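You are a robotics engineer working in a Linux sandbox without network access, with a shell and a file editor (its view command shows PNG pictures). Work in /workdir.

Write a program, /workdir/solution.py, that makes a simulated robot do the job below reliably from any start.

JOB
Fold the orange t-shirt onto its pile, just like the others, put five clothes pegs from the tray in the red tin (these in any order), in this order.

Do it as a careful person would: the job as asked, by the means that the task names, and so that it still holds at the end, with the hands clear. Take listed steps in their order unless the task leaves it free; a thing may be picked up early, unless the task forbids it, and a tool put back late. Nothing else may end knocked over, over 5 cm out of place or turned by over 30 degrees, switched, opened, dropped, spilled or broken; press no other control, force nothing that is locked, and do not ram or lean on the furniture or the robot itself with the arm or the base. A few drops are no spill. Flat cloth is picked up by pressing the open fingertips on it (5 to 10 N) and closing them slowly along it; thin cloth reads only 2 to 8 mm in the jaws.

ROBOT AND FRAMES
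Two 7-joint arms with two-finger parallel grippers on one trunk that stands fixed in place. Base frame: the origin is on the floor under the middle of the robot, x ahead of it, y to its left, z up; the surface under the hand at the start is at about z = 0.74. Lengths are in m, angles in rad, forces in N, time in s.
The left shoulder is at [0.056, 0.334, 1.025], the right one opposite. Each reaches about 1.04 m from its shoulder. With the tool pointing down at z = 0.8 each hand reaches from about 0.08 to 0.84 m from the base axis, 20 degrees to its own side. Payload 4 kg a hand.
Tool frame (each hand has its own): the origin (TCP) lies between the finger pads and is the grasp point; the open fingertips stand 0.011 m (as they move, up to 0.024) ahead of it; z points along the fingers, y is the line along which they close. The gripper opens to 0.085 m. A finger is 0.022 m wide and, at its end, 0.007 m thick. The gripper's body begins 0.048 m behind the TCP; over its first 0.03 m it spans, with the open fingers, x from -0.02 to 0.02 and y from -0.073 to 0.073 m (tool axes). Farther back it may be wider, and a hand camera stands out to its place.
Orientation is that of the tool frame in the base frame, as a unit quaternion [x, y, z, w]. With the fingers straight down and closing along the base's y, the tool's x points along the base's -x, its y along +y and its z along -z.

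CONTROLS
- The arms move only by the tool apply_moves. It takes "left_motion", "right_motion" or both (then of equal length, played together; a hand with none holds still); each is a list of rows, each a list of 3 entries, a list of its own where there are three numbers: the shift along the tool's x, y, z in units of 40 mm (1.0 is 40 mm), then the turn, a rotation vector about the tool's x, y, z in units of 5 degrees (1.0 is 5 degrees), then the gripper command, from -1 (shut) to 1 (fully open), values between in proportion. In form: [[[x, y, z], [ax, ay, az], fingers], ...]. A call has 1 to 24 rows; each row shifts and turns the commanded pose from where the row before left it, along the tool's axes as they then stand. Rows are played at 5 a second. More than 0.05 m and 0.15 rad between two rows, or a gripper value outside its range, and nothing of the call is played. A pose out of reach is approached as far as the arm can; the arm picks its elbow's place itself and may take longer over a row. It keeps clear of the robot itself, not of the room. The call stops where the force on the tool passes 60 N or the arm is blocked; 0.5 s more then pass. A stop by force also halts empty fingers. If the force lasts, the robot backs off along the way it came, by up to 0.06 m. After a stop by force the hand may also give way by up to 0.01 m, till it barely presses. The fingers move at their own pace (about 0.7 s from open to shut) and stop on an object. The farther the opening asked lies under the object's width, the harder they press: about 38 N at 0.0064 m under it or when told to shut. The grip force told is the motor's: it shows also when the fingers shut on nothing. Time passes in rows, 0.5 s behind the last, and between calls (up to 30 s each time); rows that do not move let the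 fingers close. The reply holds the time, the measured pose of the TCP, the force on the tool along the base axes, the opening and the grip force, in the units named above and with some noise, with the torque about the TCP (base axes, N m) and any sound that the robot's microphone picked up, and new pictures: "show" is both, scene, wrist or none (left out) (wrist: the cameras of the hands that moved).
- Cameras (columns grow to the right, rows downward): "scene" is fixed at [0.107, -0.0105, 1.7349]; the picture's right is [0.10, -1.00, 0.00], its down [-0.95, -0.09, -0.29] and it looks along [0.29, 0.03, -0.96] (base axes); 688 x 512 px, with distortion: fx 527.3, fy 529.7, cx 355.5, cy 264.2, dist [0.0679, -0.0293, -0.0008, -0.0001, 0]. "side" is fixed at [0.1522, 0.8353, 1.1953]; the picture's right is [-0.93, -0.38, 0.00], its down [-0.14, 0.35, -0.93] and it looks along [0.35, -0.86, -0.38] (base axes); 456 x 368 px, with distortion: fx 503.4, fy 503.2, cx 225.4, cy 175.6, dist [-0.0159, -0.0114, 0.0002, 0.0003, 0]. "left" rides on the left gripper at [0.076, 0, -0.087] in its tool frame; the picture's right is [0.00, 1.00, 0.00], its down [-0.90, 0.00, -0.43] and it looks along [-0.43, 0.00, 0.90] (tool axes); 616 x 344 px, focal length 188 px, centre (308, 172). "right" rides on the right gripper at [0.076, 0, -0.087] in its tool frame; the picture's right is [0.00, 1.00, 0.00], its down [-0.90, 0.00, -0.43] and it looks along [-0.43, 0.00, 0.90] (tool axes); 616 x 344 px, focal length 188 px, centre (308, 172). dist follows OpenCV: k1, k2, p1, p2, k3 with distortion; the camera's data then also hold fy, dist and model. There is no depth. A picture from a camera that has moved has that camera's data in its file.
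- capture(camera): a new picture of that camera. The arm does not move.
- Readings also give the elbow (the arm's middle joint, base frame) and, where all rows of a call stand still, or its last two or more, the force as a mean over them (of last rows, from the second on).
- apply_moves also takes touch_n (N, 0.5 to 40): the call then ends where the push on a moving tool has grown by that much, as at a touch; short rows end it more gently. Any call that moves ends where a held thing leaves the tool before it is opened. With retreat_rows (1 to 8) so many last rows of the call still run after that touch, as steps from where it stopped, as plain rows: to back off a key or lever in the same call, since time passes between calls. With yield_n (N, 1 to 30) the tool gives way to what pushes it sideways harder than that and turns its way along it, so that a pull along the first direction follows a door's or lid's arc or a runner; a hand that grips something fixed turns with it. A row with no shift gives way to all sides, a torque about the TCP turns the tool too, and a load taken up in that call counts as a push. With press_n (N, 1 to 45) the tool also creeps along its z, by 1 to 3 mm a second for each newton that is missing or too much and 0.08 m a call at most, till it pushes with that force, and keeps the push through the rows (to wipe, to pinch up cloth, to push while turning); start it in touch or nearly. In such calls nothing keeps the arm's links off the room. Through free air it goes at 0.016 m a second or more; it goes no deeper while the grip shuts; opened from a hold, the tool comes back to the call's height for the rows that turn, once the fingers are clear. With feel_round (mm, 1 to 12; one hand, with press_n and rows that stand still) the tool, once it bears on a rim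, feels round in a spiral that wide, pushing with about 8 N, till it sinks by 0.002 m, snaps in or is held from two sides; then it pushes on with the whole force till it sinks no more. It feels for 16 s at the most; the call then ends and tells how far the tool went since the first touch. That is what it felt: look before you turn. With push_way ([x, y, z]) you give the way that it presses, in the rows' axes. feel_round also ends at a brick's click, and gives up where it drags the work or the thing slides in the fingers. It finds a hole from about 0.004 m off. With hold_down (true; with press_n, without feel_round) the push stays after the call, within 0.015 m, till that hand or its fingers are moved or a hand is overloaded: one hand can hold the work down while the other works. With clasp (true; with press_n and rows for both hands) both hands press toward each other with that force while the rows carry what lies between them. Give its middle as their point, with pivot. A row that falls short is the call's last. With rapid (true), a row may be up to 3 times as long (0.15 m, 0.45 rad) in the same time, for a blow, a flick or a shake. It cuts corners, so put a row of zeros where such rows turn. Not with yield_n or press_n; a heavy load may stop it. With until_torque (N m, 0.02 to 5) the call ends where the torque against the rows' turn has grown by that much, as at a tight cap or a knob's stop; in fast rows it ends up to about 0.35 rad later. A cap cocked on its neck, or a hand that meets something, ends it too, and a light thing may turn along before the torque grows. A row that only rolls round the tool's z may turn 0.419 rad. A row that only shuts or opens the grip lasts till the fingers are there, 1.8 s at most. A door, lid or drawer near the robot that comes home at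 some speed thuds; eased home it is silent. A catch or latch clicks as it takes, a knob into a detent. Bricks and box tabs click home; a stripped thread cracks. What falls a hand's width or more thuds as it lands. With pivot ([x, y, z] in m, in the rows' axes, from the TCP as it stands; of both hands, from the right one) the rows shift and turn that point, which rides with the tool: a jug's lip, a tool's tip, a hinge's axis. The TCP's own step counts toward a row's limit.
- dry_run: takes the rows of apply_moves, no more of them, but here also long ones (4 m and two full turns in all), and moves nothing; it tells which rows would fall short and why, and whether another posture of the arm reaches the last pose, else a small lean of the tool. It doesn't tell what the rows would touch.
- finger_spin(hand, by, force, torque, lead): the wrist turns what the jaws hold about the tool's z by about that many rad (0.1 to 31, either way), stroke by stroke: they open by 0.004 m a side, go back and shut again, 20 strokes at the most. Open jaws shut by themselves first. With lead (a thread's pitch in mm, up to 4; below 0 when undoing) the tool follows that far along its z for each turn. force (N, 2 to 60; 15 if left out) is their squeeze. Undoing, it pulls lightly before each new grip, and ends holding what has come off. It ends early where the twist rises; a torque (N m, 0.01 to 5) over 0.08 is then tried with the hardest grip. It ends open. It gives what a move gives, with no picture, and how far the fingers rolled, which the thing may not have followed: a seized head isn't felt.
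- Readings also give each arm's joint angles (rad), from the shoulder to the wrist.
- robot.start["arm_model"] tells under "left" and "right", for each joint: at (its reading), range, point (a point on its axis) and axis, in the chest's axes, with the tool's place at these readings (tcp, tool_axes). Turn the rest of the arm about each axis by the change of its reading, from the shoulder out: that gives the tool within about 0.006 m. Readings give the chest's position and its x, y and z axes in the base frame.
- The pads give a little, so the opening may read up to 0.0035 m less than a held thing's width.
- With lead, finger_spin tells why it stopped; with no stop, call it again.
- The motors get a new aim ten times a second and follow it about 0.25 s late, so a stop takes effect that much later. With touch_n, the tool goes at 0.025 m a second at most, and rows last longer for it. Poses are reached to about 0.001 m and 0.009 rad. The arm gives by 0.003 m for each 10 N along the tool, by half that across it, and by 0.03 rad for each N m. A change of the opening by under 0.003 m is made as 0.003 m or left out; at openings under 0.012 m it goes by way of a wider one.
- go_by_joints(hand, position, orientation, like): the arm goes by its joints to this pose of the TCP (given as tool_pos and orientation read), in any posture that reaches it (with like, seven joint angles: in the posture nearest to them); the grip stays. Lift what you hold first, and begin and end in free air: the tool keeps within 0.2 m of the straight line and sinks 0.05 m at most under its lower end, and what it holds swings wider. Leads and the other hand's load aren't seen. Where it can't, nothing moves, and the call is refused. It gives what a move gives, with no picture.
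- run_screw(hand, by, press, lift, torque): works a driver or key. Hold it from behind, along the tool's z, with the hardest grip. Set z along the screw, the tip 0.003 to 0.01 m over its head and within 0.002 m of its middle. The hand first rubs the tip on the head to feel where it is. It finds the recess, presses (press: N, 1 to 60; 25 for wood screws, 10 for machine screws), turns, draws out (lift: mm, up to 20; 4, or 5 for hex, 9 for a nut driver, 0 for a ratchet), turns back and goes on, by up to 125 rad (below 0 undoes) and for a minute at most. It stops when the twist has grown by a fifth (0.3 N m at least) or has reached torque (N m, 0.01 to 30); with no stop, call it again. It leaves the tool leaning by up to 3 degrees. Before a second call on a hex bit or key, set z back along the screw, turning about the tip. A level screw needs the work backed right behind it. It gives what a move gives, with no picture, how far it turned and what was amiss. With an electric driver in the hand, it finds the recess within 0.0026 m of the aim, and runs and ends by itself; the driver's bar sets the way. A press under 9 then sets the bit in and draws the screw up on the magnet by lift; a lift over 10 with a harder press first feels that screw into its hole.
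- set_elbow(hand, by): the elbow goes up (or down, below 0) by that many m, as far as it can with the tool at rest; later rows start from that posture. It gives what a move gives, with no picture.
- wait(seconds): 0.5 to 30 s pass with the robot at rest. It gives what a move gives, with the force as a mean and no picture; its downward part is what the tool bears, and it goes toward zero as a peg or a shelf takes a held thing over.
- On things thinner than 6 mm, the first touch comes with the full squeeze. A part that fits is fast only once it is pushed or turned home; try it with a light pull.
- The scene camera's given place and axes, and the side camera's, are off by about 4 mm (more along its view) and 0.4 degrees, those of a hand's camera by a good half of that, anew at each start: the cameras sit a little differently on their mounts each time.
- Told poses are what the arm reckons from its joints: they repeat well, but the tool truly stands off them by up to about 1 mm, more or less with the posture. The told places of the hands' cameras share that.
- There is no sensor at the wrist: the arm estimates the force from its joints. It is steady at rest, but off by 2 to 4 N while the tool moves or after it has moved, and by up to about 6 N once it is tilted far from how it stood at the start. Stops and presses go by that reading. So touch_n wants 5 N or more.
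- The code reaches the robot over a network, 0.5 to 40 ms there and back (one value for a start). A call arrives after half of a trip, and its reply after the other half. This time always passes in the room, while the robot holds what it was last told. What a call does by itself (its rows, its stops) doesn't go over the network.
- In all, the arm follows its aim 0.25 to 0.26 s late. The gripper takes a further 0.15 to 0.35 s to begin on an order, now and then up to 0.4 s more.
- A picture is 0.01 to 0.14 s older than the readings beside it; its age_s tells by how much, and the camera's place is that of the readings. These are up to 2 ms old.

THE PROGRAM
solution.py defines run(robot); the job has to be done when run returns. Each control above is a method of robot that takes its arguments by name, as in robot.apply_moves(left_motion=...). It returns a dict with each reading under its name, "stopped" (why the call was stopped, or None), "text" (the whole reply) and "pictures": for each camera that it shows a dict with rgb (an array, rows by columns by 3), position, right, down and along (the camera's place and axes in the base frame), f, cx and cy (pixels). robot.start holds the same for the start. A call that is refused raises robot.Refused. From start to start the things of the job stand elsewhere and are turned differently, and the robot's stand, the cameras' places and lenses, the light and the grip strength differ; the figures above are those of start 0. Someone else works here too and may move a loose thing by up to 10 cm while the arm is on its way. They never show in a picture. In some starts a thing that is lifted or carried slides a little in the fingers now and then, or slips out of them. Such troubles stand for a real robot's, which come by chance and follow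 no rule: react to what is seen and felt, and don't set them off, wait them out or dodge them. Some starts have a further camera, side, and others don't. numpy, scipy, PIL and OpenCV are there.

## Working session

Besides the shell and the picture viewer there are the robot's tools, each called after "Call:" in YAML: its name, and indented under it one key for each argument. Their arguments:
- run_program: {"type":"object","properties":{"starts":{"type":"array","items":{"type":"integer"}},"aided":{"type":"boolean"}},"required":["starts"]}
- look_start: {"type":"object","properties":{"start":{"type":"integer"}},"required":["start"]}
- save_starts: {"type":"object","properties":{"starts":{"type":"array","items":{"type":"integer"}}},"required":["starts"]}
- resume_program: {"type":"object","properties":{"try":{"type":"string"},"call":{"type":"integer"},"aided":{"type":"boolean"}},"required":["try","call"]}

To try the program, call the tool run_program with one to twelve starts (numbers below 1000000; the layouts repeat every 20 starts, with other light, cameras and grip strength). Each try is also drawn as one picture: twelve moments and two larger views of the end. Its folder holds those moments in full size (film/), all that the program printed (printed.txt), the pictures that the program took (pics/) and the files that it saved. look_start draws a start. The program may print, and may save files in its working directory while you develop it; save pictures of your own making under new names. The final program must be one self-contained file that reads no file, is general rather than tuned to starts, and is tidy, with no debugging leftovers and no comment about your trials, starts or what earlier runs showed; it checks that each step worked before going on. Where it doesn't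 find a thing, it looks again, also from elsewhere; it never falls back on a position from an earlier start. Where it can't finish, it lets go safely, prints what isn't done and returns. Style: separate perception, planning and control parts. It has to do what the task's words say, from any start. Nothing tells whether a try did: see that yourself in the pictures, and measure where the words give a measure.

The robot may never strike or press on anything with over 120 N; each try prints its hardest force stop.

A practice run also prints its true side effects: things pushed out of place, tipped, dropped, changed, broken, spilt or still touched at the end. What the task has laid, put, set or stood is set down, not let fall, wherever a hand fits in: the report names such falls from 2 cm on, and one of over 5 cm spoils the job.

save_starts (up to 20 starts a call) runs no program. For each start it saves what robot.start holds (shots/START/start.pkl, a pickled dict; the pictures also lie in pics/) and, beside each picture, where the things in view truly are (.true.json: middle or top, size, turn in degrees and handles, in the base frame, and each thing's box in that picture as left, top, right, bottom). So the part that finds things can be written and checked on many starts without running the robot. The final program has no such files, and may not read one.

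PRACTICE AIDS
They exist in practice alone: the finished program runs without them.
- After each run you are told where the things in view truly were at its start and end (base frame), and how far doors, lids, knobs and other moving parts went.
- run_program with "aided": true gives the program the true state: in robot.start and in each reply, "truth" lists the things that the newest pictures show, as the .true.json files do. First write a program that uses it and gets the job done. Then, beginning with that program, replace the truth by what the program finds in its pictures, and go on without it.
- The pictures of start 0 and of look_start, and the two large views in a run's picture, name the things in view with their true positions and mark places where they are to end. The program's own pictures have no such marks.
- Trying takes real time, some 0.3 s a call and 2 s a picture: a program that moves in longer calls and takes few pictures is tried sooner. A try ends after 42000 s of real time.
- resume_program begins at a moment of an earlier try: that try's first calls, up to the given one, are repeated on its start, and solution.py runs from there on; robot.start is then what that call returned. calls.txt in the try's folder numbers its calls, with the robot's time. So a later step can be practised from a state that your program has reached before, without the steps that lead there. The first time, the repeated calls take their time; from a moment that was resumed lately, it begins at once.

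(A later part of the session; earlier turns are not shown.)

```bash
cd /workdir && ls && ls dev runs && cat src/a_head.py src/b_see.py
```

```text
__pycache__
dev
log.txt
pics
runs
shots
solution.py
src
start0
dev:
build.sh
c1.py
c10.py
c11.py
c2.py
c3.py
c4.py
c5.py
c6.py
c7.py
c8.py
c9.py
cloth.py
ctl.py
d1.py
d2.py
d3.py
d4.py
d5.py
d6.py
d7.py
e1.py
e2.py
e3.py
e4.py
f1.py
f2.py
f3.py
f4.py
f5.py
fake.py
hem_2e-05.pkl
hem_7e-06.pkl
hooks.py
jit.py
kin.py
lay.py
lib.py
looks.py
ortho.py
packet_1e-05.pkl
packet_2e-05.pkl
packet_5e-06.pkl
packet_7e-06.pkl
pk2_1.1e-05.pkl
pk2_1e-05.pkl
pk2_2.1e-05.pkl
pk2_2e-05.pkl
row.py
sheet.py
src_007
src_008
strip_1e-05.pkl
strip_2e-05.pkl
strip_5e-06.pkl
strip_7e-06.pkl
up_1.1e-05.pkl
up_1e-05.pkl
up_2.1e-05.pkl
up_2e-05.pkl
v7.py
v8.py
v9.py

runs:
002_start8
003_start8
004_start8
005_start0
005_start10
005_start14
005_start17
005_start18
005_start19
005_start3
005_start6
006_start0
006_start11
006_start12
006_start2
006_start5
006_start9
007_start0
007_start17
007_start19
007_start3
007_start6
007_start8
008_start0
008_start17
008_start19
008_start3
008_start6
008_start8
"""Fold the orange t-shirt onto its pile, then put the five clothes pegs from the tray in the red tin."""
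from dataclasses import dataclass, replace

import cv2
import numpy as np
from scipy import ndimage
from scipy.spatial.transform import Rotation

HANDS = ('left', 'right')
UP = np.array([0., 0., 1.])
TABLE = 0.74        # height of the work surface
WIDE = 0.085        # widest opening of a gripper
TIP = 0.024         # the shut fingertips, ahead of the TCP
LAYER = 0.0035      # what one ply of loose cloth adds to a stack


class Failed(Exception):
    """A step could not be completed."""


# ======================================================================== geometry

def heading(deg):
    return np.array([np.cos(np.radians(deg)), np.sin(np.radians(deg)), 0.])


def azimuth(v):
    return np.degrees(np.arctan2(v[1], v[0]))


def wrap(deg, period=360.):
    return (deg + period / 2) % period - period / 2


def turn(axis, deg):
    return Rotation.from_rotvec(np.radians(deg) * np.asarray(axis) / np.linalg.norm(axis)).as_matrix()


def raised(point, z):
    return np.array([point[0], point[1], z])


def tool_axes(facing, lean=0., toward=None):
    """Fingers down, camera on the side `facing`; then the fingers lean to `toward` (or to `facing`)."""
    x = heading(facing)
    upright = np.column_stack([x, np.cross(x, UP), -UP])
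    return turn(np.cross(heading(facing if toward is None else toward), UP), lean) @ upright


@dataclass
class Frame:
    """A frame on the table: u runs along `yaw`, v to the left of it."""
    origin: np.ndarray
    yaw: float

    def at(self, u, v, z=TABLE):
        return raised(self.origin + u * heading(self.yaw) + v * heading(self.yaw + 90), z)

    def local(self, points):
        offset = np.asarray(points)[..., :2] - self.origin[:2]
        return offset @ heading(self.yaw)[:2], offset @ heading(self.yaw + 90)[:2]


# ======================================================================== perception

def project(picture, points):
    """Pixel coordinates of base-frame points in a hand camera's picture."""
    ray = points - np.asarray(picture['position'])
    depth = np.maximum(ray @ picture['along'], 1e-6)
    return (picture['f'] * (ray @ picture['right']) / depth + picture['cx'] - .5,
            picture['f'] * (ray @ picture['down']) / depth + picture['cy'] - .5)


def colours(picture):
    """Hue (degrees, -180 to 180), saturation, value and warmth (red against blue) of each pixel."""
    rgb = cv2.GaussianBlur(picture['rgb'].astype(np.float32) / 255, (0, 0), .6)
    hue, saturation, value = cv2.split(cv2.cvtColor(rgb, cv2.COLOR_RGB2HSV))
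    return wrap(hue), saturation, value, (rgb[..., 0] - rgb[..., 2]) / (rgb[..., 0] + rgb[..., 2] + .02)


def grown(mask, pixels):
    return ndimage.binary_dilation(mask, iterations=pixels)


def own_gripper(picture):
    """The part of a hand camera's picture that its own open gripper covers."""
    half = np.array([(0, .63), (.46, .63), (.44, .48), (.3, .32), (.3, .09), (.51, .07), (.74, .34),
                     (.95, .39), (1.7, .8), (1.7, 1), (0, 1)])
    mask = np.zeros(picture['rgb'].shape[:2], np.uint8)
    for side in (1, -1):
        corners = half * (side, 1) * picture['f'] + (picture['cx'], picture['cy'])
        cv2.fillPoly(mask, [corners.astype(np.int32)], 1)
    return mask > 0


def orange_pixels(picture):
    hue, saturation, value, warmth = colours(picture)
    core = ndimage.binary_opening((hue > 11) & (hue < 34) & (saturation > .48) & (value > .3))
    return grown(core, 2) & (warmth > .2) & (hue > 7)


class TopView:
    """The orange cloth on a level plane, merged from pictures."""
    STEP = .002
    X = np.arange(.05, 1.25, STEP)
    Y = np.arange(-1.15, .55, STEP)

    def __init__(self, pictures, z):
        self.grid = np.stack(np.broadcast_arrays(self.X[:, None], self.Y[None, :], z), axis=-1)
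        votes, weights = 0., 0.
        for picture in pictures:
            column, row = (a.astype(np.float32) for a in project(picture, self.grid))
            orange = orange_pixels(picture)
            hidden = own_gripper(picture) & ~orange
            ray = self.grid - np.asarray(picture['position'])
            weight = cv2.remap((~hidden).astype(np.float32), column, row, cv2.INTER_LINEAR) > .99
            weight = weight * (ray[..., 2] / np.sum(ray ** 2, axis=-1)) ** 4
            votes = votes + weight * cv2.remap(orange.astype(np.float32), column, row, cv2.INTER_LINEAR)
            weights = weights + weight
        self.seen = weights > 0
        self.cloth = ndimage.binary_fill_holes(votes > .5 * weights)

    def pieces(self):
        """The outline of each piece of cloth, largest first; pieces that barely touch are told apart."""
        cores, count = ndimage.label(ndimage.distance_transform_edt(self.cloth) * self.STEP > .05)
        distance, nearest = ndimage.distance_transform_edt(cores == 0, return_indices=True)
        labels = cores[tuple(nearest)] * (self.cloth & (distance * self.STEP < .1))
        pieces = []
        for k in range(1, count + 1):
            parts, _ = ndimage.label(ndimage.binary_opening(labels == k, iterations=2))
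            mask = parts == parts[cores == k][0]
            cells = max(cv2.findContours(mask.astype(np.uint8), cv2.RETR_EXTERNAL, cv2.CHAIN_APPROX_NONE)[0], key=len)
            border = cells[:, 0, 1], cells[:, 0, 0]
            pieces.append(Outline(self.grid[border], mask.sum() * self.STEP ** 2, grown(~self.seen, 3)[border].mean()))
        return sorted(pieces, key=lambda piece: -piece.area)


class Outline:
    """The border of a piece of cloth, in a frame at its middle that is square to its straight edges."""

    def __init__(self, border, area, hidden):
        self.border, self.area, self.hidden = border, area, hidden
        chords = np.roll(border, -20, axis=0) - np.roll(border, 20, axis=0)
        slopes = np.degrees(np.arctan2(chords[:, 1], chords[:, 0]))
        yaw = max(np.arange(-45., 45.), key=lambda a: np.exp(-(wrap(slopes - a, 90) / 4) ** 2).sum())
        off = wrap(slopes - yaw, 90)
        self.square_to(yaw + off[np.abs(off) < 7].mean())

    def square_to(self, yaw):
        rough = Frame(self.border.mean(0), yaw)
        u, v = rough.local(self.border)
        self.frame = Frame(rough.at((u.min() + u.max()) / 2, (v.min() + v.max()) / 2), yaw)
        self.length, self.width = np.ptp(u), np.ptp(v)
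        self.u, self.v = self.frame.local(self.border)

    def side(self, sign, u, reach=.01):
        """The v of the left (+1) or right (-1) edge at u."""
        return sign * np.max(sign * self.v[np.abs(self.u - u) < reach], initial=0.)

    def end(self, sign, v, reach=.01):
        """The u of the far (+1) or near (-1) edge at v."""
        return sign * np.max(sign * self.u[np.abs(self.v - v) < reach], initial=0.)

    def flank(self, sign, first=-.4, last=.4):
        """The typical v of the left (+1) or right (-1) edge, between two fractions of the length."""
        return np.median([self.side(sign, f * self.length) for f in np.linspace(first, last, 15)])

    def extreme(self, deg):
        """The (u, v) of the outermost point in the direction deg of the own frame."""
        outermost = np.argsort(self.u * heading(deg)[0] + self.v * heading(deg)[1])[-3:]
        return self.u[outermost].mean(), self.v[outermost].mean()
```

```bash
cd /workdir && cat src/c_plan.py
```

```text
# ======================================================================== planning

class Arm:
    """One arm's kinematics: what it reaches, and in which posture."""
    HAND = .3335                # wrist to fingertips
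    NEAR, FAR = .29, .715       # comfortable distances from shoulder to wrist
    SPAN = .96                  # how far out from the shoulder the fingers still work on the table

    def __init__(self, start, hand):
        model, chest = start['arm_model'][hand], np.array(start['chest position'])
        self.angles, self.limits = np.array(model['at']), np.array(model['range'])
        self.points, self.tcp = np.array(model['point']) + chest, np.array(model['tcp']) + chest
        self.axes = np.array(model['axis']) / np.linalg.norm(model['axis'], axis=1, keepdims=True)
        self.tool = Rotation.from_matrix(np.array(model['tool_axes']).T).as_matrix()
        self.shoulder = raised(self.points[0], self.points[1, 2])

    def forward(self, angles):
        rotation, shift, points, axes = np.eye(3), np.zeros(3), [], []
        for point, axis, change in zip(self.points, self.axes, angles - self.angles):
            points.append(rotation @ point + shift)
            axes.append(rotation @ axis)
            step = Rotation.from_rotvec(axis * change).as_matrix()
            rotation, shift = rotation @ step, shift + rotation @ (point - step @ point)
        return rotation @ self.tcp + shift, rotation @ self.tool, np.array(points), np.array(axes)

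    def posture(self, position, tool):
        """Joint angles for a pose of the TCP, with the elbow up and the wrist untwisted."""
        angles = np.array([0, .3, 0, 1.5, 0, 1.2, 0])
        for _ in range(60):
            at, now, points, axes = self.forward(angles)
            error = np.r_[position - at, .3 * Rotation.from_matrix(tool @ now.T).as_rotvec()]
            jacobian = np.vstack([np.cross(axes, at - points).T, .3 * axes.T])
            step = jacobian.T @ np.linalg.solve(jacobian @ jacobian.T + 1e-3 * np.eye(6), error)
            angles = np.clip(angles + step * min(1, .3 / (np.abs(step).max() + 1e-9)), *self.limits.T)
        return angles

    def radius(self, point):
        return np.linalg.norm((point - self.shoulder)[:2])

    def bearing(self, point):
        return azimuth(point - self.shoulder)

    def reaches(self, tip, tool):
        return self.NEAR <= np.linalg.norm(tip - self.HAND * tool[:, 2] - self.shoulder) <= self.FAR

    def leaning(self, tip, facing, wish=0., toward=None):
        """Tool axes that reach the tip, with the lean nearest to the wish."""
        for lean in sorted(np.arange(-30., 56.), key=lambda a: abs(a - wish)):
            if self.reaches(tip, tool_axes(facing, lean, toward)):
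                return tool_axes(facing, lean, toward)
        raise Failed('%s is out of reach' % np.round(tip, 2))

    def reaching(self, tip, facing, wish=0., toward=None):
        """The same, leaning in the plane of the arm."""
        return self.leaning(tip, facing, wish, self.bearing(tip) if toward is None else toward)


@dataclass
class Way:
    """A waypoint of the fingertips; what is left out stays as it is."""
    tip: np.ndarray = None
    tool: np.ndarray = None
    opening: float = None

    def backed(self, distance):
        return replace(self, tip=self.tip - distance * self.tool[:, 2])


def clearance(tool, opening):
    """How far the point TIP lies over the lowest edge of the fingers."""
    return tool[2, 2] * .013 * (opening / WIDE) ** 2.3 + .011 * abs(tool[2, 0]) + (opening / 2 + .007) * abs(tool[2, 1])


def skimming(tip, tool, opening):
    """The waypoint at which the lowest edge of the fingers is as high as `tip`."""
    return Way(tip + UP * clearance(tool, opening), tool)


@dataclass
class Pinch:
    """One finger pins the cloth at `anchor`; the other starts off its edge and sweeps the edge up to it."""
    anchor: np.ndarray
    outward: float      # azimuth from the pinning finger to the sweeping one
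    tool: np.ndarray
    opening: float
    plies: int

    def way(self, opening, height=0.):
        """The hand at this opening, with its fingertips that far over the squeezed cloth."""
        rise = clearance(self.tool, opening) + .001 * self.plies + height
        return Way(self.anchor + heading(self.outward) * opening / 2 + UP * rise, self.tool, opening)


@dataclass
class Carry:
    """For each hand: where it takes the cloth, its way, and the stroke that smooths the pinch out."""
    pinches: dict
    ways: dict
    strokes: dict


def arch(start, end, height, steps=8):
    """Points on half an ellipse."""
    return [start + (end - start) * (1 - np.cos(a)) / 2 + UP * height * np.sin(a)
            for a in np.linspace(0, np.pi, steps + 1)[1:]]


BITE = .035     # how far in from its edge flat cloth is pinned
AJAR = .035     # the opening at which cloth is let go
P = dict(hem_stroke=.06, arch=.07, yaw=90, tilt=20, stroke=.05, tight=.12, lift=0, lean=35)


def plan_side_fold(arms, shirt, sign, edge):
    """Fold the left (+1) or right (-1) side in, so that the folded edge comes to lie at v = edge."""
    frame, fold = shirt.frame, Carry({}, {}, {})
    hem_v = shirt.flank(sign, -.42, -.3) - sign * .015
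    hem = frame.at(shirt.end(-1, hem_v - sign * .02, .02) + BITE, hem_v)
    cuff = frame.at(*shirt.extreme(sign * 80)) - heading(frame.yaw + sign * 92) * (BITE + .006)
    near_hand, far_hand = HANDS if arms['right'].radius(cuff) < Arm.SPAN else HANDS[::-1]
    own_side = 1 if near_hand == 'left' else -1
    for hand, anchor, facing, lean, outward, slack, plies, stroke in (
            (near_hand, hem, -90 * own_side, 0 if sign == own_side else 45, 180, .024, 3.5, P['hem_stroke']),
            (far_hand, cuff, sign * 20, 0, sign * 110, .012, 5 - 2 * sign, .05)):
        arm, facing = arms[hand], frame.yaw + facing
        fold.pinches[hand] = Pinch(anchor, frame.yaw + outward, arm.leaning(anchor, facing, lean), .05, 2)
        u, v = frame.local(anchor)
        line, height = edge + sign * slack, TABLE + plies * LAYER
        tips = arch(anchor + UP * .005, frame.at(u, 2 * line - v, height + .005), .6 * abs(v - line))
        tips.append(frame.at(u, 2 * line - v - sign * stroke, height))
        ways = [skimming(tip, arm.reaching(tip, facing, lean, facing if lean else None), AJAR) for tip in tips]
        fold.ways[hand], fold.strokes[hand] = ways[:-1], ways[-1:]
    return fold


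def shoulder_points(strip):
    """Where the strip is pinned for the cross fold: just inside its two shoulder corners."""
    return {hand: strip.frame.at(*strip.extreme(sign * 50)) - heading(strip.frame.yaw + sign * 45) * (BITE + .01)
            for hand, sign in zip(HANDS, (1, -1))}


def plan_draw_nearer(arms, strip):
    """Slide the strip toward the robot till both hands reach its shoulders; None if they do already."""
    frame, points = strip.frame, shoulder_points(strip)
    for distance in np.arange(0, .15, .005):
        if all(arms[hand].reaches(points[hand] - heading(frame.yaw) * distance, tool_axes(frame.yaw - sign * 45, 54))
               for hand, sign in zip(HANDS, (1, -1))):
            break
    if distance == 0:
        return None
    start = frame.at(.07 + distance / 2 - strip.length / 2, 0)
    press = Pinch(start, 0, arms['left'].leaning(start, -90, 15), 0., 2).way(0, .003)
    return [press, replace(press, tip=press.tip - heading(frame.yaw) * (distance + .015))]


def plan_cross_fold(arms, strip, length):
    """Roll the collar end over onto the hem; the hands turn on the way, so that the collar lands flat."""
    frame, fold, height = strip.frame, Carry({}, {}, {}), P['arch']
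    for (hand, anchor), sign in zip(shoulder_points(strip).items(), (1, -1)):
        arm, facing = arms[hand], frame.yaw - sign * 45
        pinch = fold.pinches[hand] = Pinch(anchor, facing + sign * 90, arm.leaning(anchor, facing), .05, 4)
        u, v = frame.local(anchor)
        travel = 2 * (length - (strip.length / 2 - u)) - P['lift'] * .11
        steps = [(.01, .025), (.04, .8 * height)] + [(s, height) for s in np.linspace(.08, travel - .07, 9)]
        if P['lift']:
            steps = [(0, .025), (0, .12), (0, .24)] + [(s, .24 - .17 * (s / (travel - .07)) ** 2) for s in np.linspace(.05, travel - .07, 9)]
        steps += [(travel - .025, .8 * height), (travel, 7 * LAYER)]
        ways = []
        for along, up in steps:
            tip = frame.at(u - along, v, TABLE + up)
            for share in np.linspace(min(1, along / .3), 0, 21):
                now = facing - sign * P['yaw'] * share
                tilt = turn(heading(now), sign * P['tilt'] * share)
                tools = [tilt @ tool_axes(now, lean) for lean in np.arange(P['lean'], 56.)]
                tool = next((tool for tool in tools if arm.reaches(tip, tool)), None)
                if tool is not None:
                    break
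            ways.append(skimming(tip, pinch.tool if tool is None else tool, AJAR))
        fold.ways[hand] = ways
        fold.strokes[hand] = [Way(ways[-1].tip + heading(frame.yaw + sign * 150) * P['stroke'])]
    return fold


class Tow:
    """The packet is drawn by a corner of its fold, and then follows the hand as a trailer follows a car.

    A packet's frame lies at its middle, with u toward the collar.
    """
    BITE, OPENING, INSET = .04, .062, .028
    HELD = .012         # how much of the bite stays between the jaws and the fold
    TRAIL = .26         # from the held corner to the axle, the point that never moves sideways

    def __init__(self, arm, packet):
        self.arm, self.start = arm, packet.frame
        self.hitch = np.array([self.HELD - packet.length / 2, self.INSET - packet.width / 2])
        self.axle = self.hitch * (1 - self.TRAIL / np.linalg.norm(self.hitch))
        self.skew = azimuth(self.hitch)

    @staticmethod
    def staging(pile):
        """Where the packet waits: off the pile's far left corner, half turned toward it."""
        return Frame(pile.frame.at(.29, .39), pile.frame.yaw + 42)

    def course(self, goal, radius):
        """The packet's frames on the way to the goal, along an arc and then a right turn of this radius; and the
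        greater of their curvatures."""
        start, first, last = self.start.at(*self.axle), self.start.yaw + self.skew, goal.yaw + self.skew
        centre = goal.at(*self.axle) + radius * heading(last - 90)
        joint = min(last + np.arange(0, 200, .25), key=lambda a: abs(wrap(
            azimuth(centre + radius * heading(a + 90) - start) - (first + a) / 2)))
        chord, bend = np.linalg.norm(centre + radius * heading(joint + 90) - start), np.radians(joint - first)
        run = chord / np.sinc(bend / 2 / np.pi)
        poses = [(start + run * f * np.sinc(bend * f / 2 / np.pi) * heading(first + np.degrees(bend) * f / 2), first + np.degrees(bend) * f)
                 for f in np.linspace(0, 1, 2 + int(run / .05 + abs(bend) / .2))]
        poses += [(centre + radius * heading(a + 90), a) for a in np.linspace(joint, last, 2 + int((joint - last) / 10))[1:]]
        frames = [Frame(Frame(point, a - self.skew).at(*-self.axle), a - self.skew) for point, a in poses]
        return frames, max(abs(bend) / max(run, 1e-6), 1 / radius)

    def carry(self, frames, height, landing):
        anchor = self.start.at(self.hitch[0] - self.HELD + self.BITE, self.hitch[1])
        pinch = Pinch(anchor, self.start.yaw + 180, self.arm.leaning(anchor, self.start.yaw - 90), self.OPENING, 8)
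        ways = []
        for frame in frames:
            tip = frame.at(*self.hitch, landing if frame is frames[-1] else height)
            ways.append(skimming(tip, self.arm.reaching(tip, frame.yaw - 90), 0.))
        stroke = Way(ways[-1].tip - heading(frames[-1].yaw) * .03 + UP * .006, opening=.05)
        return Carry({'right': pinch}, {'right': ways}, {'right': [stroke]})

    def turn_round(self, pile):
        return self.carry(self.course(self.staging(pile), P['tight'])[0], TABLE + .025, TABLE + .018)

    def onto(self, pile, top):
        frames, _ = min((self.course(pile.frame, radius) for radius in np.geomspace(.2, 5, 25)), key=lambda course: course[1])
        return self.carry(frames, top + .035, top + .016)


@dataclass
class Packet:
    frame: Frame
    length: float
    width: float

    @classmethod
    def measured(cls, outline, yaw, length):
        """The packet of this length whose collar points roughly to `yaw`, placed by its fold and its flanks."""
        outline.square_to(yaw + wrap(outline.frame.yaw - yaw, 90))
        left, right = outline.flank(1, -.4, .25), outline.flank(-1, -.4, .25)
        fold = np.median([outline.end(-1, v) for v in np.linspace(right + .02, left - .02, 9)])
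        return cls(Frame(outline.frame.at(fold + length / 2, (left + right) / 2), outline.frame.yaw), length, left - right)


def plan_view(arm, point, height, facing=0., slant=0.):
    """The hand's camera at this height over a point, looking down or slanting toward `facing`."""
    camera = raised(point, height)
    for lean in sorted(np.arange(-20., 60.), key=lambda a: abs(a - 25 - slant)):
        tool = tool_axes(facing, lean)
        tip = camera - tool @ (.076, 0, -.087 - TIP)
        if arm.reaches(tip, tool):
            return Way(tip, tool, WIDE)
    raise Failed('no view of %s' % np.round(point, 2))
```

```bash
cd /workdir && cat src/d_ctl.py src/e_job.py; cat dev/hooks.py dev/v9.py dev/build.sh dev/lay.py
```

```text
# ======================================================================== control

class Hands:
    """Moves the two hands along waypoints and takes their pictures."""
    ROW = .2    # seconds

    def __init__(self, robot):
        self.robot, self.state = robot, robot.start
        self.arms = {hand: Arm(robot.start, hand) for hand in HANDS}
        self.opening = {hand: WIDE for hand in HANDS}

    def tool(self, hand):
        return Rotation.from_quat(self.state[hand + '_orientation']).as_matrix()

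    def tip(self, hand):
        return np.array(self.state[hand + '_tool_pos']) + TIP * self.tool(hand)[:, 2]

    def width(self, hand):
        return self.state[hand + '_width']

    def picture(self, hand):
        return self.robot.capture(camera=hand)['pictures'][hand]

    def _rows(self, hand, path):
        position, tool, rows = np.array(self.state[hand + '_tool_pos']), self.tool(hand), []
        for way in path:
            target = way.tip - TIP * way.tool[:, 2]
            rows.append([(tool.T @ (target - position) / .04).tolist(),
                         (Rotation.from_matrix(tool.T @ way.tool).as_rotvec(degrees=True) / 5).tolist(),
                         float(np.clip(2 * way.opening / WIDE - 1, -1, 1))])
            position, tool = target, way.tool
        return rows

    def _sample(self, ways, speed, spin=.6):
        """Cut waypoints into rows; the hands pass their waypoints together."""
        now = {hand: Way(self.tip(hand), self.tool(hand), self.opening[hand]) for hand in ways}
        paths = {hand: [] for hand in ways}
        for stage in zip(*ways.values()):
            goals = {hand: replace(now[hand], **{k: v for k, v in vars(way).items() if v is not None})
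                     for hand, way in zip(ways, stage)}
            turns = {hand: Rotation.from_matrix(now[hand].tool.T @ goals[hand].tool).as_rotvec() for hand in ways}
            seconds = max(max(np.linalg.norm(goals[hand].tip - now[hand].tip) / speed,
                              np.linalg.norm(turns[hand]) / spin) for hand in ways)
            for f in np.linspace(0, 1, max(1, int(np.ceil(seconds / self.ROW - .1))) + 1)[1:]:
                for hand in ways:
                    paths[hand].append(Way(now[hand].tip * (1 - f) + goals[hand].tip * f,
                                           now[hand].tool @ Rotation.from_rotvec(turns[hand] * f).as_matrix(),
                                           goals[hand].opening))
            now = goals
        return paths

    def move(self, ways, speed=.2, **options):
        """Play each hand's waypoints; returns why the motion was stopped, or None."""
        paths = self._sample(ways, speed)
        count = len(next(iter(paths.values())))
        for part in np.array_split(np.arange(count), -(-count // 24)):
            rows = {hand + '_motion': self._rows(hand, [path[i] for i in part]) for hand, path in paths.items()}
            self.state = self.robot.apply_moves(**rows, **options)
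            self.opening.update({hand: path[part[-1]].opening for hand, path in paths.items()})
            if self.state['stopped']:
                return self.state['stopped']
        return None

    def untwist(self, hand, way):
        """Go to a pose in free air by the joints, into the arm's natural posture."""
        position = way.tip - TIP * way.tool[:, 2]
        self.state = self.robot.go_by_joints(hand=hand, position=position.tolist(),
                                             orientation=Rotation.from_matrix(way.tool).as_quat().tolist(),
                                             like=self.arms[hand].posture(position, way.tool).tolist())

    def pushing_down(self, hands, force):
        """The options of a move during which these hands press on the table."""
        down = -sum(self.tool(hand)[2] for hand in hands)
        return dict(press_n=force, push_way=(down / np.linalg.norm(down)).tolist())

    def pinch(self, pinches):
        """Press the open fingers on the cloth and close them along it."""
        self.move({hand: [p.way(p.opening, .03).backed(.08), p.way(p.opening, .03), p.way(p.opening, .003)]
                   for hand, p in pinches.items()})
        steps = int(max(p.opening for p in pinches.values()) / .0055)
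        shares = [1, 1, 1, *np.linspace(1, 0, steps + 1)[1:], 0]
        self.move({hand: [p.way(p.opening * share, .003) for share in shares] for hand, p in pinches.items()},
                  **self.pushing_down(pinches, 7))

    def lift_off(self, hands):
        self.move({hand: [Way(self.tip(hand) + UP * .03, self.tool(hand)).backed(back) for back in (.01, .08)]
                   for hand in hands})

    def let_go(self, strokes):
        """Open the fingers, stroke the pinched cloth flat and lift off."""
        self.move({hand: [Way(opening=AJAR), Way(), Way(), Way(), *ways] for hand, ways in strokes.items()}, speed=.15)
        self.lift_off(strokes)

    def shove(self, hand, ways, force):
        """Press the fingers on the cloth and take it along."""
        first = ways[0]
        self.move({hand: [replace(first, tip=first.tip + UP * .05).backed(.06), replace(first, tip=first.tip + UP * .04), first]})
        self.move({hand: [Way()] * 4}, **self.pushing_down([hand], force))
        sunk = self.tip(hand) - first.tip
        self.move({hand: [replace(way, tip=way.tip + sunk * UP) for way in ways[1:]]}, speed=.12, **self.pushing_down([hand], force))
        self.lift_off([hand])

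# ======================================================================== the job

class ShirtJob:
    PARK = Way(np.array([.42, .22, 1.05]), tool_axes(-30, 10), WIDE)

    def __init__(self, hands):
        self.hands, self.arms = hands, hands.arms
        self.pile = self.pile_top = None

    def view(self, point, height, slant=0.):
        way = plan_view(self.arms['right'], point, height, slant=slant)
        self.hands.move({'left': [self.PARK], 'right': [way]})
        return self.hands.picture('right')

    def look(self, point, size, z):
        """The outline of the cloth that lies about a point; more views are taken till all of it is seen."""
        pictures, piece = [], None
        for ahead, aside in ((.2, 0), (-.28, .2), (-.28, -.2), (0, -.4), (0, .4)):
            pictures.append(self.view(point + np.array([ahead * size, aside * size, 0]), z + .2 + .52 * size))
            piece = min(TopView(pictures, z).pieces(), default=None,
                        key=lambda p: np.linalg.norm((p.frame.origin - point)[:2]))
            if piece and piece.hidden < .03 and len(pictures) > 2:
                break
        if piece is None:
            raise Failed('no cloth is to be seen near %s' % np.round(point, 2))
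        return piece

    def survey(self):
        hands = self.hands
        hands.untwist('left', self.PARK)
        hands.untwist('right', plan_view(self.arms['right'], (.55, -.42), 1.3, slant=-10))
        pictures = [hands.picture('right'), self.view((.72, -.25), 1.27)]
        shirt, pile = TopView(pictures, TABLE + 2 * LAYER).pieces()[:2]
        middle = pile.frame.origin
        hands.move({'right': [Way(raised(middle, TABLE + .12), tool_axes(-20), .04)]})
        hands.move({'right': [Way(raised(middle, TABLE + .06))]})
        hands.move({'right': [Way(raised(middle, TABLE))]}, speed=.05, touch_n=5)
        self.pile_top = hands.tip('right')[2] + .002
        hands.move({'right': [Way(raised(middle, self.pile_top + .1))]})
        self.pile = self.look(middle, .36, self.pile_top - .008)
        return self.look(shirt.frame.origin, .7, TABLE + LAYER)

    def carry(self, plan, speed=.17):
        self.hands.pinch(plan.pinches)
        self.hands.move(plan.ways, speed=speed)
        self.hands.let_go(plan.strokes)

    def run(self):
        shirt = self.survey()
        width, length = self.pile.flank(1) - self.pile.flank(-1), self.pile.length
        self.carry(plan_side_fold(self.arms, shirt, 1, width / 2))
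        span = shirt.width
        shirt = self.look(shirt.frame.origin, .7, TABLE + 2 * LAYER)
        edge = (span / 2 - shirt.width / 2 - width / 2 + shirt.flank(1) - width) / 2
        self.carry(plan_side_fold(self.arms, shirt, -1, edge))
        strip = self.look(shirt.frame.at(0, edge + width / 2), .7, TABLE + 2 * LAYER)
        slide = plan_draw_nearer(self.arms, strip)
        if slide:
            self.hands.shove('left', slide, 6)
            strip = self.look(strip.frame.origin, .7, TABLE + 2 * LAYER)
        self.carry(plan_cross_fold(self.arms, strip, length))
        outline = self.look(strip.frame.at(-.14, 0), .36, TABLE + 4 * LAYER)
        packet = Packet.measured(outline, strip.frame.yaw + 180, length)
        self.carry(Tow(self.arms['right'], packet).turn_round(self.pile), .15)
        stage = Tow.staging(self.pile)
        packet = Packet.measured(self.look(stage.origin, .4, TABLE + 4 * LAYER), stage.yaw, length)
        self.carry(Tow(self.arms['right'], packet).onto(self.pile, self.pile_top), .12)
        self.look(self.pile.frame.origin, .36, self.pile_top + 2 * LAYER)


def run(robot):
    ShirtJob(Hands(robot)).run()


# ---- development hooks
import time, pickle
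_LOG = open('log.txt', 'w'); _T0 = time.time(); _N = [0]
def log(*a): print(*a, file=_LOG, flush=True)
def _wrap(cls, name, after):
    f = getattr(cls, name)
    def g(s, *a, **k):
        r = f(s, *a, **k); after(s, r, *a, **k); return r
    setattr(cls, name, g)
def _note(s, tag, hands, goal=None):
    r = s.state
    log('%-12s t=%.1f real=%.0f' % (tag, r['t'], time.time() - _T0), *[
        '| %s %s%s F=%s w=%.4f g=%.0f' % (h[0], s.tip(h).round(3).tolist(), goal[h] if goal else '', r[h + '_ft_force'], r[h + '_width'], r[h + '_gripper_force']) for h in hands])
    for l in r['text'].split('\n'):
        if ':' not in l[:22] and 'joints allow' not in l or 'sound' in l: log('     !', l[:260])
def _moved(s, r, ways, *a, **k):
    import sys; goal = {}
    for h, w in ways.items():
        t = [x.tip for x in w if x.tip is not None]; e = np.linalg.norm(t[-1] - s.tip(h)) if t else 0
        goal[h] = ' MISS %.3f q=%s' % (e, s.state.get(h + '_joint angles')) if e > .012 and not k.get('touch_n') else ''
    _note(s, sys._getframe(2).f_code.co_name, list(ways), goal)
_wrap(Hands, 'move', _moved)
_wrap(Hands, 'untwist', lambda s, r, h, w: _note(s, 'untwist', [h]))
def _save(name, pics):
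    pickle.dump(pics, open('snap_%02d_%s.pkl' % (_N[0], name), 'wb')); _N[0] += 1
def _pic(s, hand):
    r = s.robot.capture(camera=hand); _save('look', {hand: r['pictures'][hand]})
    for t in r.get('truth', []):
        if t['name'] == 'orange t-shirt': log('   truth', t['own_corners'], t['neck'], t['top_z'], t['lies_open'])
        if 'folded' in t['name'] and t['centre'][2] > .76: log('   truth pile', t['centre'], t['yaw'])
    return r['pictures'][hand]
Hands.picture = _pic
def snap(s, name, cams=('scene', 'side', 'left', 'right')):
    _save(name, {c: s.robot.capture(camera=c)['pictures'][c] for c in cams if c in s.robot.start['pictures']})
def _show(o): return 'mid %s yaw %.1f %.3f x %.3f flanks %.3f %.3f area %.4f hidden %.2f' % (o.frame.origin[:2].round(3), o.frame.yaw, o.length, o.width, o.flank(1), o.flank(-1), o.area, o.hidden)
_wrap(ShirtJob, 'look', lambda s, o, *a: log('LOOK', _show(o)))
_wrap(ShirtJob, 'survey', lambda s, o: log('SHIRT', _show(o), 'pile top %.4f' % s.pile_top))
def _truth(r):
    for t in r.get('truth', []):
        if t['name'] == 'orange t-shirt': log('   truth', t['own_corners'], t['neck'], t['top_z'], t['lies_open'])
def snap(s, name, cams=('scene', 'side', 'left', 'right')):
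    rs = {c: s.robot.capture(camera=c) for c in cams if c in s.robot.start['pictures']}
    if rs: _save(name, {c: r["pictures"][c] for c, r in rs.items()}); _truth(list(rs.values())[-1])
_wrap(Hands, 'pinch', lambda s, r, *a, **k: snap(s, 'pinch'))
_let_go = Hands.let_go
def _lg(s, *a, **k):
    snap(s, 'down'); return _let_go(s, *a, **k)
Hands.let_go = _lg
_wrap(Hands, 'lift_off', lambda s, r, *a, **k: snap(s, 'off', ('scene', 'side')))

VAR = {0: dict(arch=.07, yaw=90, tilt=20, stroke=.05, tight=.12),
       3: dict(arch=.12, yaw=90, tilt=20, stroke=.0, tight=.12),
       6: dict(arch=.07, yaw=90, tilt=0, stroke=.05, tight=.15),
       8: dict(arch=.05, yaw=60, tilt=25, stroke=.05, tight=.10),
       17: dict(arch=.09, yaw=110, tilt=20, stroke=.04, tight=.12, lean=25),
       19: dict(arch=.07, yaw=90, tilt=20, stroke=.05, tight=.12, lift=1)}
KEY = {0: 0.3552, 3: 0.2008, 6: 0.3758, 8: 0.5146, 17: 0.2521, 19: 0.2874}
_run = run
def run(robot):
    n = min(KEY, key=lambda k: abs(KEY[k] - robot.start['left_tool_pos'][1])); P.update(VAR[n]); log('variant', n, P)
    _run(robot)
_course = Tow.course
def _c(s, goal, radius):
    r = _course(s, goal, radius); s.last = r
    return r
def _tc(s, r, frames, *a): log('TOW', s.start, [(f.origin[:2].round(2).tolist(), round(f.yaw)) for f in frames[::3] + frames[-1:]])
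_wrap(Tow, 'carry', _tc)
#!/bin/bash
# build.sh [extra dev files...]: concatenates the sources (and hooks) into solution.py
cd /workdir; cat src/[a-z]_*.py "$@" > solution.py; python3 -m py_compile solution.py
import json,glob,numpy as np
LAY={}
for n in range(20):
    T={}
    for f in glob.glob('/workdir/shots/%d/pics/*.true.json'%n):
        d=json.load(open(f)); d=d if isinstance(d,list) else d.get('things',d)
        for t in d:
            if 'folded' in t['name'] and t['centre'][2]<.76: continue
            T[t['name']]=t
    LAY[n]=T
if __name__=='__main__':
    for n,T in LAY.items():
        s=T['orange t-shirt']; xh=s['own_corners'][0][0]; yc=s['neck'][1]; o=[]
        for k in('tray','red tin','folded orange t-shirt'):
            if k not in T: o.append(k+' -'); continue
            t=T[k]; a=np.radians(t['yaw']); R=np.array([[np.cos(a),-np.sin(a)],[np.sin(a),np.cos(a)]])
            C=np.array([(i*t['size'][0]/2,j*t['size'][1]/2) for i in(1,-1) for j in(1,-1)])@R.T+t['centre'][:2]-[xh,yc]
            o.append('%s x %.2f..%.2f y %.2f..%.2f'%(k[:6],C[:,0].min(),C[:,0].max(),C[:,1].min(),C[:,1].max()))
        print(n,xh,yc,*o,sep=' | ')
```

```bash
cd /workdir && python3 dev/lay.py | cut -c1-170 && cat dev/fake.py | head -120
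```

```text
0 | 0.233 | -0.2 | tray x 0.15..0.39 y 0.30..0.48 | red ti x -0.01..0.13 y 0.26..0.40 | folded orange t-shirt -
1 | 0.283 | -0.2 | tray x 0.19..0.41 y 0.33..0.46 | red ti x -0.01..0.16 y 0.31..0.48 | folded orange t-shirt -
2 | 0.233 | -0.2 | tray x 0.22..0.44 y 0.34..0.46 | red ti x 0.05..0.20 y 0.36..0.51 | folded orange t-shirt -
3 | 0.283 | -0.25 | tray x 0.16..0.39 y 0.30..0.45 | red ti x -0.00..0.13 y 0.31..0.45 | folded orange t-shirt -
4 | 0.283 | -0.25 | tray x 0.14..0.38 y 0.31..0.47 | red ti x -0.02..0.13 y 0.28..0.43 | folded orange t-shirt -
5 | 0.233 | -0.2 | tray x 0.15..0.38 y 0.26..0.40 | red ti x -0.01..0.12 y 0.31..0.44 | folded orange t-shirt -
6 | 0.333 | -0.1 | tray x 0.15..0.37 y 0.26..0.38 | red ti x -0.02..0.12 y 0.26..0.41 | folded orange t-shirt -
7 | 0.283 | -0.2 | tray x 0.15..0.38 y 0.31..0.44 | red ti x -0.02..0.13 y 0.28..0.44 | folded orange t-shirt -
8 | 0.233 | -0.1 | tray x 0.18..0.41 y 0.32..0.47 | red ti x -0.02..0.13 y 0.29..0.45 | folded orange t-shirt -
9 | 0.233 | -0.2 | tray x 0.14..0.37 y 0.28..0.43 | red ti x -0.01..0.13 y 0.32..0.46 | folded orange t-shirt -
10 | 0.233 | -0.15 | tray x 0.18..0.40 y 0.31..0.44 | red ti x 0.01..0.14 y 0.27..0.41 | folded orange t-shirt -
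11 | 0.233 | -0.2 | tray x 0.15..0.38 y 0.32..0.45 | red ti x -0.01..0.14 y 0.27..0.43 | folded orange t-shirt -
12 | 0.233 | -0.2 | tray x 0.17..0.40 y 0.34..0.46 | red ti x 0.03..0.16 y 0.30..0.44 | folded orange t-shirt -
13 | 0.233 | -0.2 | tray x 0.16..0.39 y 0.29..0.43 | red ti x 0.01..0.13 y 0.26..0.40 | folded orange t-shirt -
14 | 0.333 | -0.2 | tray x 0.17..0.39 y 0.30..0.42 | red ti x 0.00..0.13 y 0.27..0.40 | folded orange t-shirt -
15 | 0.233 | -0.15 | tray x 0.18..0.40 y 0.33..0.44 | red ti x -0.01..0.15 y 0.27..0.44 | folded orange t-shirt -
16 | 0.283 | -0.25 | tray x 0.17..0.41 y 0.33..0.48 | red ti x -0.01..0.12 y 0.28..0.42 | folded orange t-shirt -
17 | 0.233 | -0.25 | tray x 0.15..0.39 y 0.30..0.46 | red ti x -0.01..0.13 y 0.28..0.43 | folded orange t-shirt -
18 | 0.333 | -0.15 | tray x 0.22..0.44 y 0.35..0.46 | red ti x 0.03..0.15 y 0.27..0.40 | folded orange t-shirt -
19 | 0.333 | -0.2 | tray x 0.18..0.41 y 0.32..0.46 | red ti x 0.03..0.16 y 0.29..0.43 | folded orange t-shirt -
"""Stand-in for the robot with the local cloth model: catches slips in the code."""
import pickle, json, glob, sys, os, numpy as np, cv2
sys.path.insert(0,'/workdir/dev')
from cloth import Cloth, sheet
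from scipy.spatial.transform import Rotation as Rot
PILE={0:(.473,-.662,3),3:(.536,-.751,5),6:(.561,-.604,15),8:(.446,-.543,3),10:(.413,-.602,1),14:(.548,-.688,10),17:(.503,-.753,7),18:(.507,-.592,1),19:(.52,-.666,-1)}
SHIRT={0:(.233,-.2),3:(.283,-.25),6:(.333,-.1),8:(.233,-.1),10:(.233,-.15),14:(.333,-.2),17:(.233,-.25),18:(.333,-.15),19:(.333,-.2)}
class Fake:
    class Refused(Exception): pass
    def __init__(s,n,D=1.2e-5):
        s.start=pickle.load(open(f'/workdir/shots/{n}/start.pkl','rb')); s.st=dict(s.start); s.st['text']=''; s.st['stopped']=None
        s.start['pictures']={c:s.start['pictures'][c] for c in('left','right')}
        s.c=Cloth(D=D,xh=SHIRT[n][0],yc=SHIRT[n][1],pile=PILE[n],th=.004); s.idle=9; s.R0={}; s.off={}; s.slip=None; s.ngrab=0
    def pose(s,h): return np.array(s.st[h+'_tool_pos']),Rot.from_quat(s.st[h+'_orientation']).as_matrix()
    def apply_moves(s,**k):
        hs=[h for h in('left','right') if k.get(h+'_motion')]; n=len(k[hs[0]+'_motion']); assert n<=24; s.st['stopped']=None; c=s.c
        for i in range(n):
            ways={}
            for h in hs:
                assert len(k[h+'_motion'])==n; d,r,g=k[h+'_motion'][i]; p,R=s.pose(h)
                assert np.linalg.norm(d)*.04<=.05 and np.radians(np.linalg.norm(r)*5)<=.15 and abs(g)<=1,(d,r,g)
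                p=p+R@d*.04; R=R@Rot.from_rotvec(np.radians(5)*np.array(r)).as_matrix(); tip=p+.024*R[:,2]; w=(g+1)*.0425
                if k.get('touch_n') and tip[2]<.778: p[2]+=.778-tip[2]; s.st['stopped']='touch'
                if h in c.grips and ((w>.012 and not k.get('press_n')) or (not k.get('press_n') and s.st[h+'_width']==0)): c.drop(h); s.idle=0
                if k.get('press_n') and w>.08 and h not in c.grips:
                    d=c.X[:,:3]-tip; idx=np.nonzero((abs(abs(d@R[:,1])-.046)<.009)&(abs(d[:,:2]@R[:2,0])<.014))[0]
                    s.off[h]=c.grab(h,tip[:2],idx=idx)-tip; s.R0[h]=R; s.wd[h]=w
                if k.get('press_n') and w<.001 and h not in c.grips:
                    q=tip.copy(); shut=s.st[h+'_width']>0
                    idx=np.nonzero(np.linalg.norm(c.X[:,:2]-q[:2],axis=1)<.019)[0]
                    if len(idx): s.off[h]=c.grab(h,q[:2],idx=idx)-tip; s.R0[h]=R; s.ngrab+=1; s.off[h][2]=min(s.off[h][2],.003); s.wd=getattr(s,'wd',{}); s.wd[h]=min(.012,.0008*len(idx))*shut
                if h in c.grips:
                    ways[h]=[(tip+s.off[h],R@s.R0[h].T)]; w=s.wd[h]
                    if w>.08: ways[h]=[(np.r_[tip[:2],c.grips[h][2][2]],Rot.from_rotvec([0,0,np.arctan2(R[1,1],R[0,1])-np.arctan2(s.R0[h][1,1],s.R0[h][0,1])]).as_matrix())]
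                    if s.slip and s.slip(s,h,tip): c.drop(h); del ways[h]; w=0.; s.st['stopped']='a held thing left the tool'; s.idle=0
                s.st.update({h+'_tool_pos':p.tolist(),h+'_orientation':Rot.from_matrix(R).as_quat().tolist(),h+'_width':w})
            if ways: c.move(ways,T=.2); s.idle=0
            elif s.idle<4: c.advance(.2); s.idle+=1
            s.st['t']+=.2
            if s.st['stopped']: break
        s.st['t']+=.5
        if c.grips: c.shot(span=1.1,ctr=(.6,-.35,.8))
        return dict(s.st)
    def go_by_joints(s,hand,position,orientation,like=None):
        s.st.update({hand+'_tool_pos':position,hand+'_orientation':orientation}); return dict(s.st)
    def capture(s,camera):
        p,R=s.pose(camera); cam=dict(position=p+R@[.076,0,-.087],right=R@[0,1,0],down=R@[-.903,0,-.43],along=R@[-.43,0,.903],f=187.5,cx=308.,cy=172.)
        im=np.full((344,616,3),(90,115,150),'u1')
        def poly(P,col):
            d=P-cam['position']; z=d@cam['along']
            if z.min()>.01: cv2.fillPoly(im,[np.round((np.c_[d@cam['right'],d@cam['down']]/z[:,None]*187.5+[307.5,171.5])*16).astype('i4')],col,8,4)
        c=s.c; b,ax,ay=c.box[5,:3],c.box[6,:3],c.box[7,:3]
        poly(np.array([b+ax*u+ay*v+[0,0,.072] for u,v in((-.175,.137),(.145,.137),(.175,.075),(.16,0),(.175,-.075),(.145,-.137),(-.175,-.137))]),(205,105,55))
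        X=c.X[:,:3]
        for t in c.T[np.argsort(X[c.T][:,:,2].mean(1))]: poly(X[t],(215,110,55))
        half=np.array([(308,300),(218,300),(220,262),(240,230),(238,200),(225,200),(180,252),(130,262),(50,344),(308,344)])
        for q in (half,half*[-1,1]+[616,0]): cv2.fillPoly(im,[q.astype('i4')],(30,30,30))
        cam['rgb']=im; c.shot(span=1.1,ctr=(.6,-.35,.8),label='look')
        return dict(s.st,pictures={camera:cam})
    def wait(s,seconds): return dict(s.st)
def one(n):
    d=f'/tmp/fk/{n}'; os.makedirs(d,exist_ok=True); os.chdir(d); sys.path.insert(0,'/workdir'); import solution
    r=Fake(int(n))
    if os.environ.get('SLIP'): r.slip=eval(os.environ['SLIP'])
    try: solution.run(r)
    finally: sheet([cv2.resize(f,(200,200),interpolation=cv2.INTER_AREA) for f in r.c.frames],8,f'/tmp/fk/{n}.png')
if __name__=='__main__':
    from multiprocessing import Pool
    with Pool(2,maxtasksperchild=1) as p: p.map(one,sys.argv[1:],1)
```

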